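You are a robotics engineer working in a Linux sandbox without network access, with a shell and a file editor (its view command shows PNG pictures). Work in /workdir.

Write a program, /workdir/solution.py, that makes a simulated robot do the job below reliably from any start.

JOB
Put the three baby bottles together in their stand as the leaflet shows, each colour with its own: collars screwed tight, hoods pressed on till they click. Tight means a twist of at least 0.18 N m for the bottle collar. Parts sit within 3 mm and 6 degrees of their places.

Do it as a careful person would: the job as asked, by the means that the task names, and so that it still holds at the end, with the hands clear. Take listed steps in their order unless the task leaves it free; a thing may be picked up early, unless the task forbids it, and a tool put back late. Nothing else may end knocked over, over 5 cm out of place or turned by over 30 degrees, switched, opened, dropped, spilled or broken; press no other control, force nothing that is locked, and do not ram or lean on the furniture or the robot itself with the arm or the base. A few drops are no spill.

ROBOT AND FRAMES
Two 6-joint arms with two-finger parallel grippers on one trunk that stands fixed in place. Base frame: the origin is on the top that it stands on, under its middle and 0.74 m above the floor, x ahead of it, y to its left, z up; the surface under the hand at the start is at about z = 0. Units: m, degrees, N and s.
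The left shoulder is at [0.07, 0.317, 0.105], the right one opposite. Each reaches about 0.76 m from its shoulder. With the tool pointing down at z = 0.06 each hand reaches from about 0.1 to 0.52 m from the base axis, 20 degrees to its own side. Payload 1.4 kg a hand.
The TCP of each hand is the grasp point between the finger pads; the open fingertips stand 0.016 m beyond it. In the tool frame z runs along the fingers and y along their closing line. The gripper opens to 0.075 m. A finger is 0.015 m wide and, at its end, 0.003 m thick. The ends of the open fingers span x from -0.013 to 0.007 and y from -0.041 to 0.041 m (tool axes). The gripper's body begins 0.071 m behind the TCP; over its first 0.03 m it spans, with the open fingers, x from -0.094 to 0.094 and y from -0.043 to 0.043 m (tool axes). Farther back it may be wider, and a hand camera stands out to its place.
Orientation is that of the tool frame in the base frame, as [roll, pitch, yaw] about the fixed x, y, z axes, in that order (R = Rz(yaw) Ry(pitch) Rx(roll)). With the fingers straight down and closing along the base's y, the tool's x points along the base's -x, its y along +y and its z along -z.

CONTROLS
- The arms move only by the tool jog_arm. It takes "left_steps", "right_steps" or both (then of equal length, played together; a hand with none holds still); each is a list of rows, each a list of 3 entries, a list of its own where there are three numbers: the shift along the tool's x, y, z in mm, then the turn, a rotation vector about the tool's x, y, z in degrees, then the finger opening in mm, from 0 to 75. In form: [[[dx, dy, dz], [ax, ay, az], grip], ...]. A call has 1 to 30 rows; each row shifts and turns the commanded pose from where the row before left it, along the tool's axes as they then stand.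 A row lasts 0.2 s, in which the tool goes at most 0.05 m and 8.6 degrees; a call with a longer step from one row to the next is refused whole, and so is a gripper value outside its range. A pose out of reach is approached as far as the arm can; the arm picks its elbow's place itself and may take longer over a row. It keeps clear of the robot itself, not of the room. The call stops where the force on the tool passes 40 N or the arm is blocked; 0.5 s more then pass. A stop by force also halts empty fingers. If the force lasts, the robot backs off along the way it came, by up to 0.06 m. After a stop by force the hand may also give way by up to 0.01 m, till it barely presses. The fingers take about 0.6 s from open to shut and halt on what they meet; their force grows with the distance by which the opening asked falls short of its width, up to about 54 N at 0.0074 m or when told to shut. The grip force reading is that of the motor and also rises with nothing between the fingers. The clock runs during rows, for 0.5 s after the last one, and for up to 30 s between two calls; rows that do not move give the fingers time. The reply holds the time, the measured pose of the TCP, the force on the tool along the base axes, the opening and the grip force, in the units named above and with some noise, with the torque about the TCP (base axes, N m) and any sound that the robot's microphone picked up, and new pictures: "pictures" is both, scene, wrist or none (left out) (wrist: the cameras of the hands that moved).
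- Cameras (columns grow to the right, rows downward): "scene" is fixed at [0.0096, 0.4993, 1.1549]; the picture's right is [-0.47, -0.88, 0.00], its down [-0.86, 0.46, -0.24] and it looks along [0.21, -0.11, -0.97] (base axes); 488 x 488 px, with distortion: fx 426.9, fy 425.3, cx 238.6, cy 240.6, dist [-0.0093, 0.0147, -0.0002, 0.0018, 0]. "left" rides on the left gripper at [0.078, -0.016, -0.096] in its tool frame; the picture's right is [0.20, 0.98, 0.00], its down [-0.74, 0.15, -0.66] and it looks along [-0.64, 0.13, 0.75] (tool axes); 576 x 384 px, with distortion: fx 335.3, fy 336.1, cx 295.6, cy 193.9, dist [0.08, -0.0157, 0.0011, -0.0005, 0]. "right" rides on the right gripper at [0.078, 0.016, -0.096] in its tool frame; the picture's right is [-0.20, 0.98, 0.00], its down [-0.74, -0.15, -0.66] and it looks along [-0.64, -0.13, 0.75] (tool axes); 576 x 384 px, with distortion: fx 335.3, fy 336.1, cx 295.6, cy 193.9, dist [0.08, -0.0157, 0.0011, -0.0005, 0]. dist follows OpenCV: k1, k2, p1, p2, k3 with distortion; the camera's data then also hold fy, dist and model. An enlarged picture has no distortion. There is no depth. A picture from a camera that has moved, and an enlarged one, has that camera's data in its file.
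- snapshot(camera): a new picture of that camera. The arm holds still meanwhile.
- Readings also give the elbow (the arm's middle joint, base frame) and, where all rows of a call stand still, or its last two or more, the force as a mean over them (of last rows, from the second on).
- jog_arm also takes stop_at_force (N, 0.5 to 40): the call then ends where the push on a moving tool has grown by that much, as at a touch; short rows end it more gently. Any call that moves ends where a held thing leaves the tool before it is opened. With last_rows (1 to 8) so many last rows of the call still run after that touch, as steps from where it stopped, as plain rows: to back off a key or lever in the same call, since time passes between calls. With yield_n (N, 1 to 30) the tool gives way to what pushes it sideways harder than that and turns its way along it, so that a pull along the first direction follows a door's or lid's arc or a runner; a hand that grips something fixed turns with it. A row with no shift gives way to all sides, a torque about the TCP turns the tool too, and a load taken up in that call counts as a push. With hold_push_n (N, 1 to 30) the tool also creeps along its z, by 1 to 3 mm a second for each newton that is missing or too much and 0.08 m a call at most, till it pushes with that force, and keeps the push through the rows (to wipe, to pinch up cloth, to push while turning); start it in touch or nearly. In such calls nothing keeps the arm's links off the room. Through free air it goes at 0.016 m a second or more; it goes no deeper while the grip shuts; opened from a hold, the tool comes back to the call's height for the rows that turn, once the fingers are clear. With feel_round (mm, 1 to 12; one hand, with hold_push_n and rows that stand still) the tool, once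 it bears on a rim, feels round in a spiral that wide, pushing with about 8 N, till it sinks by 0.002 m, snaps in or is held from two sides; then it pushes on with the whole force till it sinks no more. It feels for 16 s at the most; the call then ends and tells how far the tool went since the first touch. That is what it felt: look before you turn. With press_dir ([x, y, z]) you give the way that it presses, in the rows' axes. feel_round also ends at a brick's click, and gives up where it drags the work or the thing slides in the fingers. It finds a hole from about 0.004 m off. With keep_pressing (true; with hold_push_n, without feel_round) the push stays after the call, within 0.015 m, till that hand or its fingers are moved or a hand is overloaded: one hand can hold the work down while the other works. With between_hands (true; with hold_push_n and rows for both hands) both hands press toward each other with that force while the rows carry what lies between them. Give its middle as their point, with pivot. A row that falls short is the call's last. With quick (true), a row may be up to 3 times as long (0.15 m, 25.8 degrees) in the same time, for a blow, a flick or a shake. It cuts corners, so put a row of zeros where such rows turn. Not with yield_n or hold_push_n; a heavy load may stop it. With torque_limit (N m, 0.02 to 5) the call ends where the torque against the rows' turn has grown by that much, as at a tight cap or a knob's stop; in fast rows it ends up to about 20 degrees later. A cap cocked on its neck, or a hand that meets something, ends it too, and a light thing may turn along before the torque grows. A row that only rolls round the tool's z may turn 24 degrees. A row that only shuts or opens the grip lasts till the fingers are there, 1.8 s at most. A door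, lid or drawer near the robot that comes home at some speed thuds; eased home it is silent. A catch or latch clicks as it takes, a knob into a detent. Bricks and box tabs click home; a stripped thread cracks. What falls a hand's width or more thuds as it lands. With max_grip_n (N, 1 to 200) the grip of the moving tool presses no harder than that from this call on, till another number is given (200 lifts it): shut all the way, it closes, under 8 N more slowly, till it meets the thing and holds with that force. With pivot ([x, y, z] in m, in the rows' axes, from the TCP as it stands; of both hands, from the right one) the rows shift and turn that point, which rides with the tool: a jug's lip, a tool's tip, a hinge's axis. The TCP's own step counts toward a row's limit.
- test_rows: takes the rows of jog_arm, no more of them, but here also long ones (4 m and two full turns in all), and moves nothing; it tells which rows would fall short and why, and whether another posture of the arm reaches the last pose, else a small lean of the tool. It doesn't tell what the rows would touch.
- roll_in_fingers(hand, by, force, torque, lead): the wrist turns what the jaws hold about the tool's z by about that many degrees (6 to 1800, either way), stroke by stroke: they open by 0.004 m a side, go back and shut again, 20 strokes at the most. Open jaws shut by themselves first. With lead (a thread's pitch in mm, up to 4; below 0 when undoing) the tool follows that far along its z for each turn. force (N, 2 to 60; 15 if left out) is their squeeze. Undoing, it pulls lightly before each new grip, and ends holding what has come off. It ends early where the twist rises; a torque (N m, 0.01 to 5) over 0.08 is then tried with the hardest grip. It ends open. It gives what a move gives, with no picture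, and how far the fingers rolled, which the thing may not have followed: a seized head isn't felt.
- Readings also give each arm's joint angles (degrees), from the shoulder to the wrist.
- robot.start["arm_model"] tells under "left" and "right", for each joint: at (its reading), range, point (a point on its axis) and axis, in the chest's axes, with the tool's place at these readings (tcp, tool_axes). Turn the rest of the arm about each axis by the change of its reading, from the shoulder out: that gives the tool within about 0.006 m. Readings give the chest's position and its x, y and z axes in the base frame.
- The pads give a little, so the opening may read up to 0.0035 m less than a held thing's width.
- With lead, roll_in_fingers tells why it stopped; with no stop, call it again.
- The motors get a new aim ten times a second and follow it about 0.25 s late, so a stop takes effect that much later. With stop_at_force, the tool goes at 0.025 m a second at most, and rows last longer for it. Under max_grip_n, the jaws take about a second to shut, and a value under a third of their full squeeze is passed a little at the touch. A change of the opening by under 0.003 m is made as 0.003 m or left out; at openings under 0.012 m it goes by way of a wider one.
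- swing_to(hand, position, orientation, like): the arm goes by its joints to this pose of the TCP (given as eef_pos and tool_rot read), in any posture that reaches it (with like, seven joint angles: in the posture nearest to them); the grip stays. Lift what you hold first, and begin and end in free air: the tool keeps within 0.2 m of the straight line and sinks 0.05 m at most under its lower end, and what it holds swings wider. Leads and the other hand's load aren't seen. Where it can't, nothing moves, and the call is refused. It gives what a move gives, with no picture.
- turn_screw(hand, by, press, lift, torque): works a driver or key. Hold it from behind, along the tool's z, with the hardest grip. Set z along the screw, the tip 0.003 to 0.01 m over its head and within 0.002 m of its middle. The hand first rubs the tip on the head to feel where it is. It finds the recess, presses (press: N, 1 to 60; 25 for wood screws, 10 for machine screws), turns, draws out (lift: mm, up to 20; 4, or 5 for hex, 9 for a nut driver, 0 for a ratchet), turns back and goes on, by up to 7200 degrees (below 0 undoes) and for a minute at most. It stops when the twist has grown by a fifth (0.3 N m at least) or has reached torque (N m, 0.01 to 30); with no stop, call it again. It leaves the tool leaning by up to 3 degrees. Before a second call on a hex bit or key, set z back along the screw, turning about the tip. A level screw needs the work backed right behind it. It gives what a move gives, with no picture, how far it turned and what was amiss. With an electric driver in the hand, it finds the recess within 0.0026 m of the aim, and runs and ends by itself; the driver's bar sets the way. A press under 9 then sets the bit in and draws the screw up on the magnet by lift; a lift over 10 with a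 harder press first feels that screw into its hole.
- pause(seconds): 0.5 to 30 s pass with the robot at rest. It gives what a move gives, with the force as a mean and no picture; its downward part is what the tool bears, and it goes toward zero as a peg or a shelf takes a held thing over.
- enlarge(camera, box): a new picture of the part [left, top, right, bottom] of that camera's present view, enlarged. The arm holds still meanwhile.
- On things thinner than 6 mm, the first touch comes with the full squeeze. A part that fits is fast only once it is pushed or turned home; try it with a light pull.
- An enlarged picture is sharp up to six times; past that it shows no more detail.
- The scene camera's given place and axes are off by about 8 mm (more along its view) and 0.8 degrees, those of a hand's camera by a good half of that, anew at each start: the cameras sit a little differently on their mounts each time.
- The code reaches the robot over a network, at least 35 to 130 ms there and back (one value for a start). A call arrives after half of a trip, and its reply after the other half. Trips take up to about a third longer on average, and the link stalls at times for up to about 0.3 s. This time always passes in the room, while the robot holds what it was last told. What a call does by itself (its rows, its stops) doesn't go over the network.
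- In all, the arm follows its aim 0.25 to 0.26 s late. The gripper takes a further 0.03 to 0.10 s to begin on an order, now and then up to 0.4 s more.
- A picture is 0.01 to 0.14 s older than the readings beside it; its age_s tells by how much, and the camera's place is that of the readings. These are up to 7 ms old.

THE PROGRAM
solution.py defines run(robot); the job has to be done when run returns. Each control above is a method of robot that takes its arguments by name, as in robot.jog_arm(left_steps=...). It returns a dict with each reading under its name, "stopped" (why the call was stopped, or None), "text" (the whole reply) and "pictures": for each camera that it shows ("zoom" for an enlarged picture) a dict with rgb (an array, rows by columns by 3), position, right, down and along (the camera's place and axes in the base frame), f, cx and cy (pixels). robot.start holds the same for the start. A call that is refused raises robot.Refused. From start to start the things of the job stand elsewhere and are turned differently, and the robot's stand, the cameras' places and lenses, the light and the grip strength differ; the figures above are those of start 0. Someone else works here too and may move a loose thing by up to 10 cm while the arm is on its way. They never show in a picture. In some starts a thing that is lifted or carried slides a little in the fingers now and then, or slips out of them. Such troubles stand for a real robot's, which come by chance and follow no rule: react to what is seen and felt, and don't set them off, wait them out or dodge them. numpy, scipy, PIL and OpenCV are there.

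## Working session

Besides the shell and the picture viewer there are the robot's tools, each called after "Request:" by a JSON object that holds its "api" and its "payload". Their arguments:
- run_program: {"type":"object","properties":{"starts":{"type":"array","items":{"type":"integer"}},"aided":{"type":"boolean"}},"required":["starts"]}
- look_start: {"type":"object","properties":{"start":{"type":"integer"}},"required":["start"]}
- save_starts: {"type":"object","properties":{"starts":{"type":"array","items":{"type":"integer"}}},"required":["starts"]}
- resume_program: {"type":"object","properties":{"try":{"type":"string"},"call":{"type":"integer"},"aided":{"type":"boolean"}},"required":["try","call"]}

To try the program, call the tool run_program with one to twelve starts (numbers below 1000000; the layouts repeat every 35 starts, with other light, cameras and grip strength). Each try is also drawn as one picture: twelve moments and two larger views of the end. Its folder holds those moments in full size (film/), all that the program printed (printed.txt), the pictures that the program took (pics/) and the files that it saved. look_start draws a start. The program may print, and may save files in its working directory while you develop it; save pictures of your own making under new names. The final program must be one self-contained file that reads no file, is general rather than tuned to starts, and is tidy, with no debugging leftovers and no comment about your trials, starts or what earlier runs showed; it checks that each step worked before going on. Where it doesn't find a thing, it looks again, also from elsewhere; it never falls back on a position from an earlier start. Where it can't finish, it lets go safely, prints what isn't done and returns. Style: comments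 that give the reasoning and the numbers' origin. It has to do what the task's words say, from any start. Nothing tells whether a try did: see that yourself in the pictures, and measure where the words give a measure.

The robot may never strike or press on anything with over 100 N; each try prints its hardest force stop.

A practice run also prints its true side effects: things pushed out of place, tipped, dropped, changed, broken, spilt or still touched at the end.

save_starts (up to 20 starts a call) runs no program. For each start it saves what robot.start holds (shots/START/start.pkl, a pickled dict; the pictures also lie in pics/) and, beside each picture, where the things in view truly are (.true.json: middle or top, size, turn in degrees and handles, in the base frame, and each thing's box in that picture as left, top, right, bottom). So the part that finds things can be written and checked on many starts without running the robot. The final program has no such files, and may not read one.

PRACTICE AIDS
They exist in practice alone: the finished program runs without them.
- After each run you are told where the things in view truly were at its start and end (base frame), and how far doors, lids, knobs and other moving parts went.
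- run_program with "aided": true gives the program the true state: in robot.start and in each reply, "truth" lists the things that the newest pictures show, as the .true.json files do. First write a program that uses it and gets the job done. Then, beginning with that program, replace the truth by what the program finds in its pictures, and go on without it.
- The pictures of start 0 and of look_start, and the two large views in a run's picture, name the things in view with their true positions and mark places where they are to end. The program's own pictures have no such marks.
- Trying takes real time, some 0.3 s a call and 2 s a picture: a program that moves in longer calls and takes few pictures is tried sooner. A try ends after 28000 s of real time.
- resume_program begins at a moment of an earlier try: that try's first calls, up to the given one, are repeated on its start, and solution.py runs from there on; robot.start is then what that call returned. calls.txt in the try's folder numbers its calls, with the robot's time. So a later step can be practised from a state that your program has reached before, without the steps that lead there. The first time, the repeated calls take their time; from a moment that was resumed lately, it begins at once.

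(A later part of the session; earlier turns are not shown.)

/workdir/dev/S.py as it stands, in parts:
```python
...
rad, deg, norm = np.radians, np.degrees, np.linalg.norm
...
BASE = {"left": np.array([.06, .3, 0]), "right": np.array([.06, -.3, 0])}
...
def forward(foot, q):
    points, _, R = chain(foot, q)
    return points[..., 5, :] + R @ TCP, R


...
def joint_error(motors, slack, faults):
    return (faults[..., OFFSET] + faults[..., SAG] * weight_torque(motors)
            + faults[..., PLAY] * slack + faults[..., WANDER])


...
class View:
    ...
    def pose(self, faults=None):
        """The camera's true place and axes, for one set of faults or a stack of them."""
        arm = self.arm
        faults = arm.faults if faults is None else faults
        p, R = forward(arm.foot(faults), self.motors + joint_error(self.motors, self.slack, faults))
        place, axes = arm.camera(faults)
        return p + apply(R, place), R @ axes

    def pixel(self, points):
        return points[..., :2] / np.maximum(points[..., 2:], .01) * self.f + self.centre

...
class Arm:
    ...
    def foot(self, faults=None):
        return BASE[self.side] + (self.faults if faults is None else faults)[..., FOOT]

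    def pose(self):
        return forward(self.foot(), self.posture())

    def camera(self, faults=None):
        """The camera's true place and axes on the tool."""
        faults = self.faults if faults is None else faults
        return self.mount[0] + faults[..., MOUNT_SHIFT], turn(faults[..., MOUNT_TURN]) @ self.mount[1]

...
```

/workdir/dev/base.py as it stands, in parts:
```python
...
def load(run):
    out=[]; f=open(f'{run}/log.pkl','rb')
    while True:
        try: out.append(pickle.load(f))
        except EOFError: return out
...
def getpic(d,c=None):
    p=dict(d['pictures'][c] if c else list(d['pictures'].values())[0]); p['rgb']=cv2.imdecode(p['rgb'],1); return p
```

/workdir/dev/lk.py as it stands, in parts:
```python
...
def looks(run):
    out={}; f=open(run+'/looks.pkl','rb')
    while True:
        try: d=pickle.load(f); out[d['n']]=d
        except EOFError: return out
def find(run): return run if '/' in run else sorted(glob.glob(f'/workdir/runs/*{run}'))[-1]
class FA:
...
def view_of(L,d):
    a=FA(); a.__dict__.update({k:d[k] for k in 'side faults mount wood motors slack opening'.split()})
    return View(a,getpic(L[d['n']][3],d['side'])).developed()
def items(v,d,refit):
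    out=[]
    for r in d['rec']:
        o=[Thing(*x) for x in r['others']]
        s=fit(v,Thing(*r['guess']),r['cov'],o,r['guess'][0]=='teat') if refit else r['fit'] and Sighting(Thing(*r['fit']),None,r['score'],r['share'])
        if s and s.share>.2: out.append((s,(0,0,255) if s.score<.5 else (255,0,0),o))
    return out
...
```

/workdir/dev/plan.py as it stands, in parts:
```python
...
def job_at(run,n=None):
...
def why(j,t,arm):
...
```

```bash
cd /workdir; cat src/10_kin.py src/17_hand.py; cat > /tmp/w.py <<'E'
import sys; sys.path.insert(0,'/workdir/dev')
from plan import *
for run,n,kind in (('027_start11',355,'teat'),('027_start15',774,'hood')):
    j=job_at(run,n); t=[t for t in j.world.things if t.kind==kind and not t.seated][0]; print(t,t.place,t.axis)
    for a in j.arms: why(j,t,a)
E
python3 /tmp/w.py
```

```text
# ------------------------------------------------------------------------------ kinematics
# Lengths and ranges are those of robot.start["arm_model"], with the angles counted so that
# both arms are alike: R = Rz(q0) Ry(q1 + q2 + q3) Rx(q4) Rz(q5).

BASE = {"left": np.array([.06, .3, 0]), "right": np.array([.06, -.3, 0])}
SHOULDER_OUT, SHOULDER_UP = .02, .105
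UPPER_ARM, FOREARM, FOREARM_BEND, WRIST = .264, .25226, rad(13.76), .074
TCP = np.array([.044, 0, .1663])                    # from the wrist point, in tool axes
LOWEST = {"left": rad([-173, -88, 2, -88, -88, -118]), "right": rad([-148, -88, 2, -88, -88, -118])}
HIGHEST = {"left": rad([148, 118, 175, 88, 88, 118]), "right": rad([173, 118, 175, 88, 88, 118])}


def chain(foot, q):
    """A point on each joint's axis, the six axes and the tool's axes, for any stack of postures."""
    q = np.asarray(q)
    heading = about(2, q[..., 0])
    pitch = q[..., 1] + q[..., 2] + q[..., 3]
    points = [foot + 0 * q[..., :3], foot + heading @ [SHOULDER_OUT, 0, SHOULDER_UP]]
    for length, lean in ((UPPER_ARM, q[..., 1]), (FOREARM, q[..., 1] + q[..., 2] - FOREARM_BEND),
                         (WRIST, pitch)):
        points.append(points[-1] + length * (heading @ about(1, lean))[..., 2])
    wrist = heading @ about(1, pitch)
    R = wrist @ about(0, q[..., 4]) @ about(2, q[..., 5])
    axes = [heading[..., 2]] + 3 * [heading[..., 1]] + [wrist[..., 0], R[..., 2]]
    return np.stack(points + points[-1:], -2), np.stack(axes, -2), R


def forward(foot, q):
    points, _, R = chain(foot, q)
    return points[..., 5, :] + R @ TCP, R


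def inverse(foot, p, R):
    """The elbow-up posture for a tool pose; NaN where the wrist is out of reach."""
    w = p - R @ TCP - foot
    heading = np.arctan2(w[..., 1], w[..., 0])
    M = about(2, -heading) @ R
    pitch = np.arctan2(M[..., 0, 2], M[..., 2, 2]) % (2 * np.pi)
    r = np.hypot(w[..., 0], w[..., 1]) - SHOULDER_OUT - WRIST * np.sin(pitch)
    z = w[..., 2] - SHOULDER_UP - WRIST * np.cos(pitch)
    c = (r * r + z * z - UPPER_ARM ** 2 - FOREARM ** 2) / (2 * UPPER_ARM * FOREARM)
    bend = np.where(abs(c) < 1, np.arccos(np.clip(c, -1, 1)), np.nan)
    lean = np.arctan2(r, z) - np.arctan2(FOREARM * np.sin(bend), UPPER_ARM + FOREARM * c)
    elbow = bend + FOREARM_BEND
    return np.stack([heading, lean, elbow, pitch - lean - elbow,
                     -np.arcsin(np.clip(M[..., 1, 2], -1, 1)),
                     np.arctan2(M[..., 1, 0], M[..., 1, 1])], -1)


def jacobian(foot, q, point):
    """How far a point that rides on the tool shifts (last axis) per turn of each joint."""
    points, axes, _ = chain(foot, q)
    return np.cross(axes, point[..., None, :] - points)


def weight_torque(q):
    """Torque of the arm's weight on each joint. The masses (kg) are rough ones for an arm of
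    this size: they only give the sag its shape, its amount is fitted."""
    points, axes, R = chain(0, q)
    middles = (points[..., 1:5, :] + points[..., 2:, :]) / 2
    middles = np.concatenate([middles, (points[..., 5, :] + R @ [.005, 0, .07])[..., None, :]], -2)
    weights = -9.81 * np.array([1.47, .98, .47, .4, .7])
    carried = np.triu(np.ones((6, 6)))[:, 1:] * weights
    lever = carried @ middles - carried.sum(1)[:, None] * points
    return np.sum(axes * np.cross(lever, UP), -1)


# ------------------------------------------------------------------------------ the hand's shape

# Sections through a finger in mm, from its outline in the hand's pictures: z, least and most x,
# and how far its inner and outer face lie beyond half the opening.
FINGER = np.array([(16, -5.1, 6, 0, 2.7), (9.4, -11.7, 6, 0, 3.9), (-10.9, -30.2, 6.1, .9, 7.5),
                   (-48.6, -66.2, 6, 3.6, 23.3), (-57, -90, 7, 3, 27)])


def finger_pieces():
    """A finger as two convex wedges."""
    corners = np.array([[(x1, y0, z), (x1, y1, z), (x0, y0, z), (x0, min(y0 + 3, y1), z)]
                        for z, x0, x1, y0, y1 in FINGER]) / 1000
    return [ConvexHull(piece.reshape(-1, 3)) for piece in (corners[:3], corners[2:])]


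def finger_balls():
    balls = []
    for z in (14.5, 10.5, 5, -2, -10, -20, -33, -48):
        x0, x1, y0, y1 = (np.interp(-z, -FINGER[:, 0], FINGER[:, i]) for i in (1, 2, 3, 4))
        r = (y1 - y0) / 2
        count = int((x1 - x0 - 2 * r) / max(5, 1.5 * r)) + 2
        balls += [(x, y0 + r, z, r) for x in np.linspace(x0 + r, x1 - r, count)]
    return np.array(balls) / 1000


FINGER_PIECES, FINGER_BALLS = finger_pieces(), finger_balls()
OPEN = .075


def behind_fingers(eye, points, opening):
    """Which of the points the fingers hide from the eye; all in tool axes."""
    hidden = np.zeros(len(points), bool)
    for flip in ([1, 1, 1], [1, -1, 1]):
        for piece in FINGER_PIECES:
            normals, offsets = piece.equations[:, :3], piece.equations[:, 3] - .0008
            outside = normals @ (eye * flip - [0, opening / 2, 0]) + offsets
            rate = ((points - eye) * flip) @ normals.T
            cross = -outside / np.where(rate == 0, 1e-12, rate)
            enter, leave = np.where(rate < 0, cross, 0).max(1), np.where(rate >= 0, cross, 1).min(1)
            hidden |= enter < np.minimum(leave, 1)
    return hidden


def hand_balls(side, opening, load=None):
    """Fingers, body, camera stalk and whatever is held (a Thing in tool axes): rows x, y, z, r."""
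    y = .016 if side == "right" else -.016
    finger = FINGER_BALLS + [0, opening / 2, 0, 0]
    balls = [finger, finger * [1, -1, 1, 1],
             [(x, s * .028, -.075, .018) for x in (-.078, -.044, -.01) for s in (-1, 0, 1)],
             [(-.044, 0, z, .045) for z in (-.11, -.14, -.17)],
             [(.082, y, -.1, .019), (.055, y / 2, -.11, .016), (.025, 0, -.115, .018)]]
    for r, low, high in BULK[load.kind] if load else ():
        heights = np.linspace(low + r / 2, high - r / 2, int((high - low) / max(r, 12)) + 1)
        balls.append([(*load.at(h / 1000), 1.1 * r / 1000) for h in heights])
    return np.concatenate(balls)
beige teat [0.12 0.18 0.  ] [ 0.01 -0.    1.  ]
left 0.031 score lean leeway gaps dig level q [ -0.1 -30.    2.3   1.2  -1.   21.5  -0.  -65.3  14.4 122.9  73.   -2.4   5.2]
left 0.031 score lean leeway gaps dig level q [ -0.1 -25.    4.7   1.5  -1.   21.5  -0.  -65.    9.4 125.6  70.3  -2.    5.7]
left 0.031 score lean leeway gaps dig level q [ -0.1 -20.    7.   -0.2  -1.   21.4  -0.  -64.7   4.2 128.4  67.7  -1.7   6.2]
right 0.031 score lean leeway gaps dig level q [ -0.1  50.   62.9   2.7  -1.   19.8   0.   73.8  22.9 110.    2.7 -26.7 -23.8]
right 0.031 score lean leeway gaps dig level q [ -0.1  50.   61.2  -0.4  -0.9  19.7   0.   76.2  20.9 113.6  -2.3 -17.7 -14.6]
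right 0.031 score lean leeway gaps dig level q [ -0.1  45.   67.2  -0.2  -0.9  19.6   0.   76.9  22.7 107.6   6.8 -15.9 -15.5]
yellow hood [ 0.15 -0.25  0.01] [-0.13 -0.13  0.98]
left 0.028 score lean leeway gaps dig level q [  -0.   -35.     3.5    5.2   -0.4   22.6    0.   -69.    57.6   46.6   65.3   22.6 -115.5]
left 0.028 score lean leeway gaps dig level q [ -0.   60.   20.5   7.2  -0.4  20.9   0.  -69.5  51.9  57.7  44.7  44.2  55.4]
left 0.028 score lean leeway gaps dig level q [  -0.   -50.     3.9    5.8   -0.4   22.9    0.   -65.5   52.8   63.7   47.6   36.9 -115.4]
right 0.028 score lean leeway gaps dig level q [ -0.4 -50.    0.9  -1.9  -5.9  20.8   0.1  24.8  17.6 126.4  76.4  -2.7  -2.2]
right 0.028 score lean leeway gaps dig level q [ -0.4 -45.    2.6  -5.4  -5.2  19.6   0.1  18.2  12.8 128.9  74.3  -6.1  -0.4]
right 0.028 score lean leeway gaps dig level q [ -0.3 -50.    0.9   0.2  -5.   19.8   0.1  18.3  17.9 126.7  76.4  -6.1  -0.8]
```

View /workdir/runs/027_start15/film.png

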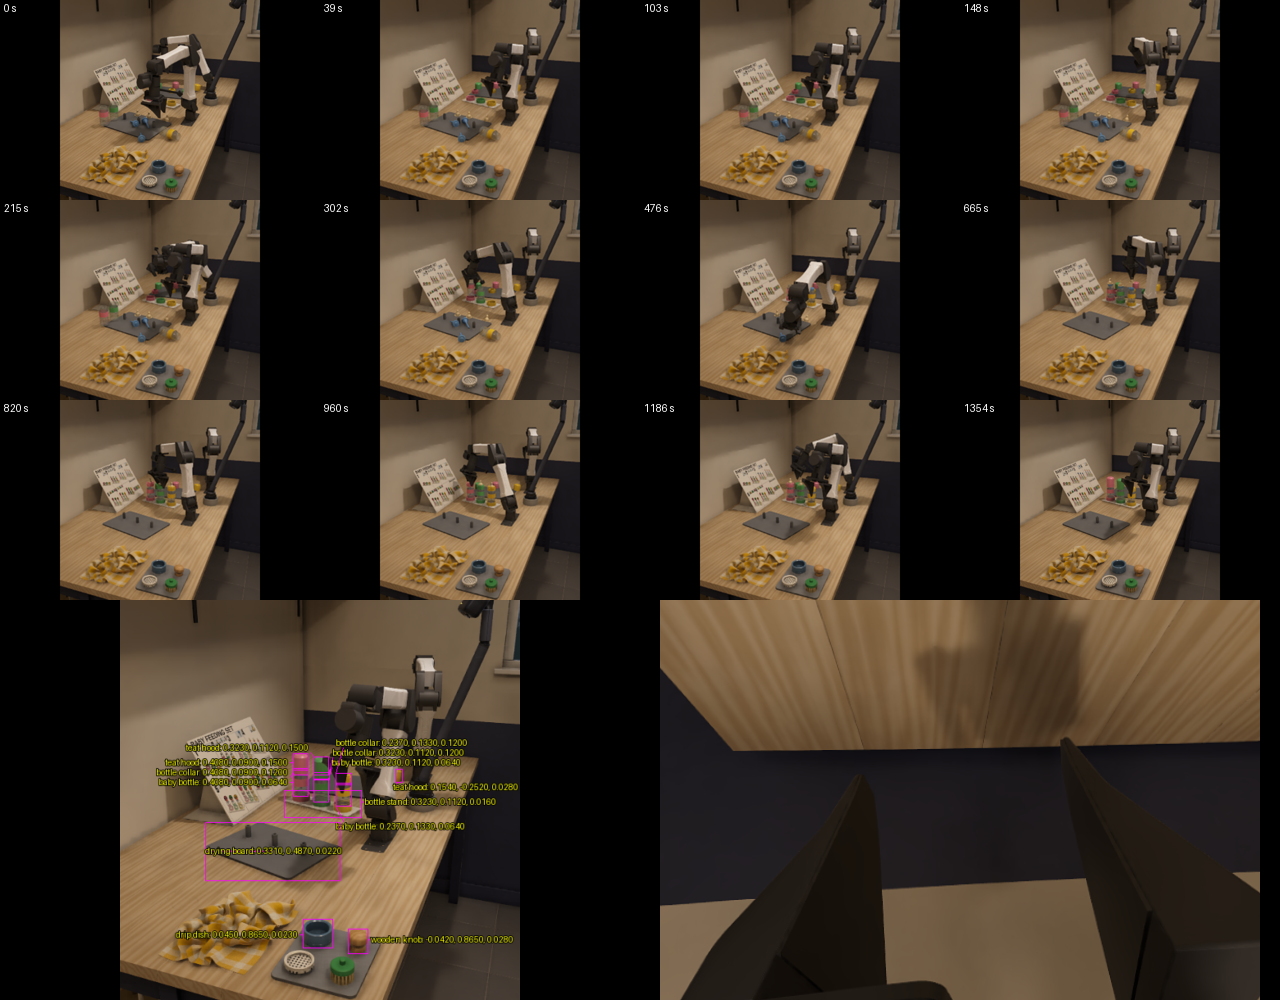

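```bash
cd /workdir; cat dev/lk.py | head -50; python3 dev/lk.py 027_start11 299 302 331 334 337 340 -n 3 -p
```

```text
"show looks of a run: lk.py RUN n1 n2 ... [-r refit] [-z zoom] [-c x0,y0,x1,y1]"
import sys,glob; sys.path.insert(0,'/workdir/dev')
from sv import *
def looks(run):
    out={}; f=open(run+'/looks.pkl','rb')
    while True:
        try: d=pickle.load(f); out[d['n']]=d
        except EOFError: return out
def find(run): return run if '/' in run else sorted(glob.glob(f'/workdir/runs/*{run}'))[-1]
class FA:
    foot=Arm.foot; camera=Arm.camera
def view_of(L,d):
    a=FA(); a.__dict__.update({k:d[k] for k in 'side faults mount wood motors slack opening'.split()})
    return View(a,getpic(L[d['n']][3],d['side'])).developed()
def items(v,d,refit):
    out=[]
    for r in d['rec']:
        o=[Thing(*x) for x in r['others']]
        s=fit(v,Thing(*r['guess']),r['cov'],o,r['guess'][0]=='teat') if refit else r['fit'] and Sighting(Thing(*r['fit']),None,r['score'],r['share'])
        if s and s.share>.2: out.append((s,(0,0,255) if s.score<.5 else (255,0,0),o))
    return out
if __name__=='__main__':
    a=sys.argv[1:]; opt=lambda k,d: (a.pop(a.index(k)+1),a.remove(k))[0] if k in a else d
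    z=int(opt('-z',1)); c=opt('-c',None); cols=int(opt('-n',2)); refit='-r' in a and not a.remove('-r'); raw='-p' in a and not a.remove('-p')
    run=find(a[0]); L=load(run); K=looks(run); ims=[]
    for n in map(int,a[1:]):
        n=max(k for k in K if k<=n); d=K[n]; v=view_of(L,d)
        for it in [items(v,d,refit)]+[[]]*raw:
            im=draw(v,it,z)
            if c: x0,y0,x1,y1=[z*int(x) for x in c.split(',')]; im=im[y0:y1,x0:x1].copy()
            else: im=im[:345*z]
            cv2.putText(im,str(n),(4,16),0,.6,(255,255,255),2); ims.append(im)
    cols=min(cols,len(ims)); ims+=[0*ims[0]]*(-len(ims)%cols)
    cv2.imwrite('/workdir/v/a.png',np.vstack([np.hstack(ims[i:i+cols]) for i in range(0,len(ims),cols)]))
```

View /workdir/v/a.png

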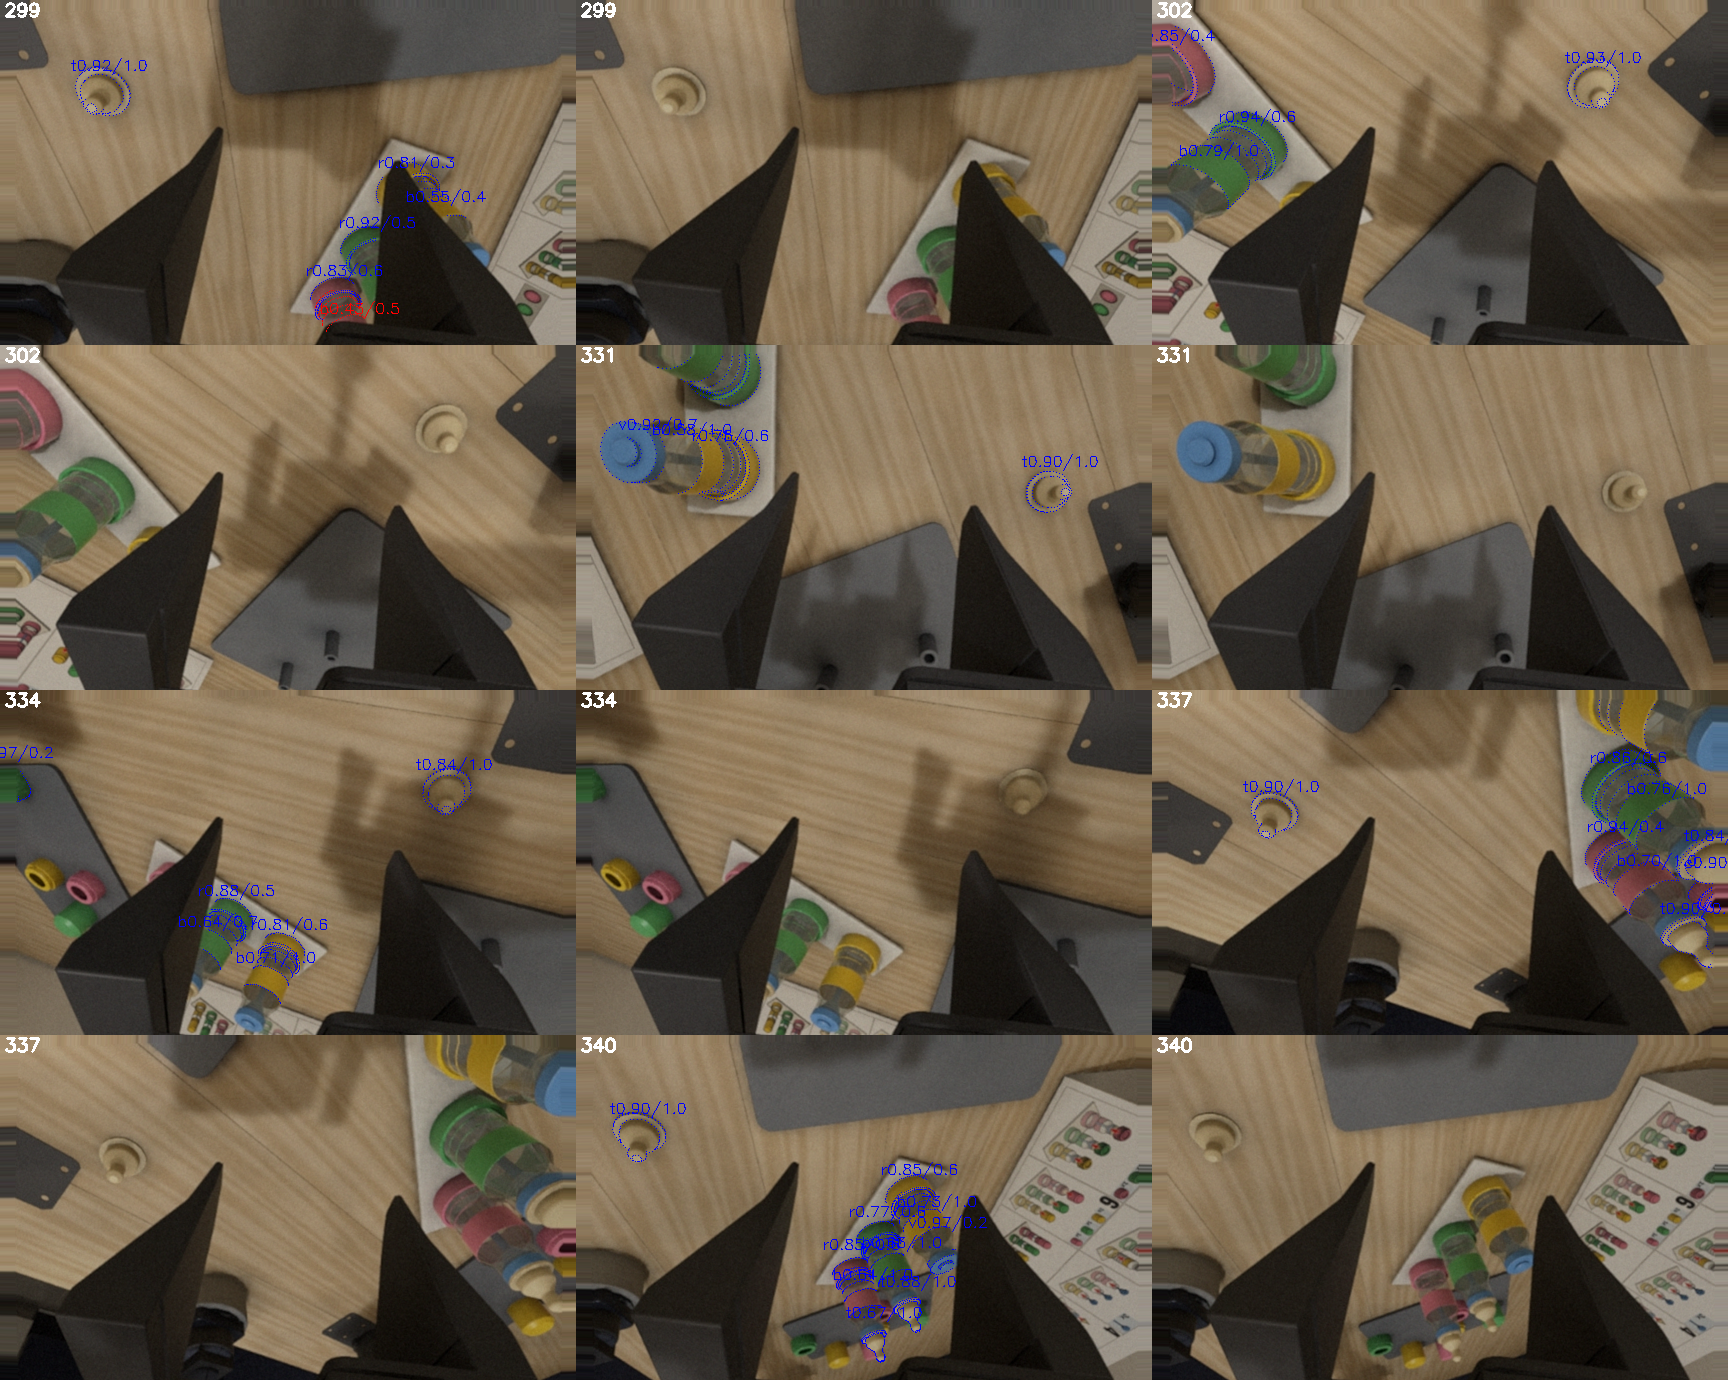

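```bash
cd /workdir; cat > /tmp/b.py <<'E'
import sys; sys.path.insert(0,'/workdir/dev')
from lk import *
ims=[]
for run in ('027_start15','027_start11','027_start14'):
    run=find(run); L=load(run); K=looks(run); c=[]
    for n,d in K.items():
        a=FA(); a.__dict__.update({k:d[k] for k in 'side faults mount wood motors slack opening'.split()})
        p,R=forward(a.foot(),a.motors+joint_error(a.motors,a.slack,a.faults)); e,A=a.camera(); e=p+R@e; A=R@A
        for side,b in BASE.items():
            l=(b+[0,0,.05]-e)@A
            if n>100 and l[2]>.1 and abs(l[0]/l[2])<.7 and -.45<l[1]/l[2]<.05 and norm(l)<.5: c.append((norm(l),n,side))
    print(run,len(c))
    for _,n,side in sorted(c)[:2]:
        v=view_of(L,K[n]); p,R=v.pose(); im=cv2.resize(np.uint8(np.clip(getpic(L[n][3],K[n]['side'])['rgb'][...,::-1]*1.6,0,255)),None,fx=1.5,fy=1.5); b=BASE[side]
        def poly(P,col): 
            px=v.pixel((np.array(P)-p)@R)*1.5; cv2.polylines(im,[np.int32(px)],True,col,1)
        t=np.linspace(0,6.28,40)
        for z in (0,.02): poly([b+[x,y,z] for x,y in((-.036,-.1),(-.036,.1),(.036,.1),(.036,-.1))],(0,255,0) if z else (0,255,255))
        for z in (.02,.06,.1): poly(b+np.c_[.05*np.cos(t),.05*np.sin(t),z+0*t],(0,0,255))
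        cv2.putText(im,f'{n} {side} {K[n]["side"]}',(4,16),0,.6,(255,255,255),2); ims.append(im[:480])
ims+=[0*ims[0]]*(len(ims)%2)
cv2.imwrite('/workdir/v/a.png',np.vstack([np.hstack(ims[i:i+2]) for i in range(0,len(ims),2)]))
E
python3 /tmp/b.py
```

```text
/workdir/runs/027_start15 1
/workdir/runs/027_start11 0
/workdir/runs/027_start14 0
```

View /workdir/v/a.png

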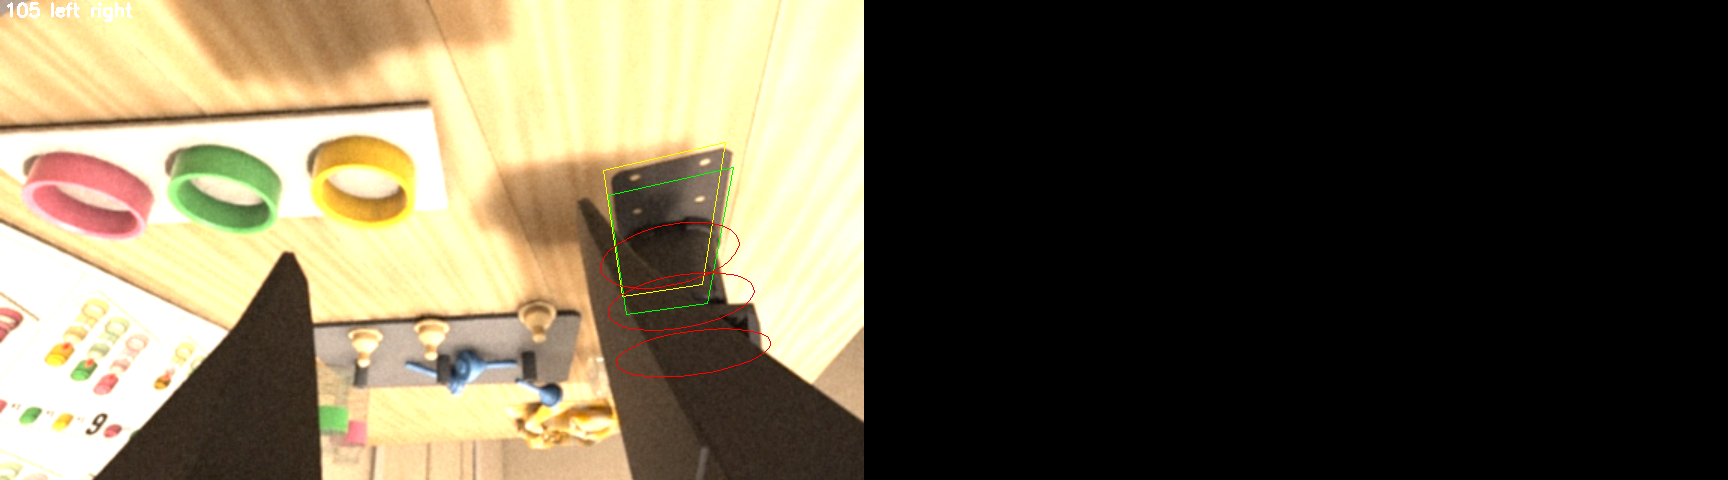

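```bash
cd /workdir; cat > /tmp/b.py <<'E'
import sys; sys.path.insert(0,'/workdir/dev')
from lk import *
ims=[]; c=[]
for run in glob.glob('/workdir/runs/02[67]_*'):
    K=looks(run)
    for n,d in K.items():
        a=FA(); a.__dict__.update({k:d[k] for k in 'side faults mount wood motors slack opening'.split()})
        p,R=forward(a.foot(),a.motors+joint_error(a.motors,a.slack,a.faults)); e,A=a.camera(); e=p+R@e; A=R@A
        for side,b in BASE.items():
            l=(b+[0,0,.1]-e)@A
            if n>40 and l[2]>.05 and abs(l[0]/l[2])<.75 and -.5<l[1]/l[2]<.1 and norm(l)<.6: c.append((norm(l)+.3*l[1]/l[2],run,n,side))
print(len(c))
for _,run,n,side in sorted(c)[:6]:
        L=load(run); K=looks(run)
        v=view_of(L,K[n]); p,R=v.pose(); im=cv2.resize(np.uint8(255*(getpic(L[n][3],K[n]['side'])['rgb'][...,::-1]/255)**.55),None,fx=1.5,fy=1.5); b=BASE[side]
        def poly(P,col): 
            px=v.pixel((np.array(P)-p)@R)*1.5; cv2.polylines(im,[np.int32(px)],True,col,1)
        t=np.linspace(0,6.28,40)
        for z in (0,): poly([b+[x,y,z] for x,y in((-.036,-.1),(-.036,.1),(.036,.1),(.036,-.1))],(0,255,0) if z else (0,255,255))
        for z in (.02,.06,.1): poly(b+np.c_[.05*np.cos(t),.05*np.sin(t),z+0*t],(0,0,255))
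        cv2.putText(im,f'{n} {side} {K[n]["side"]}',(4,16),0,.6,(255,255,255),2); ims.append(im[:420])
ims+=[0*ims[0]]*(len(ims)%2)
cv2.imwrite('/workdir/v/a.png',np.vstack([np.hstack(ims[i:i+2]) for i in range(0,len(ims),2)]))
E
python3 /tmp/b.py
```

```text
41
```

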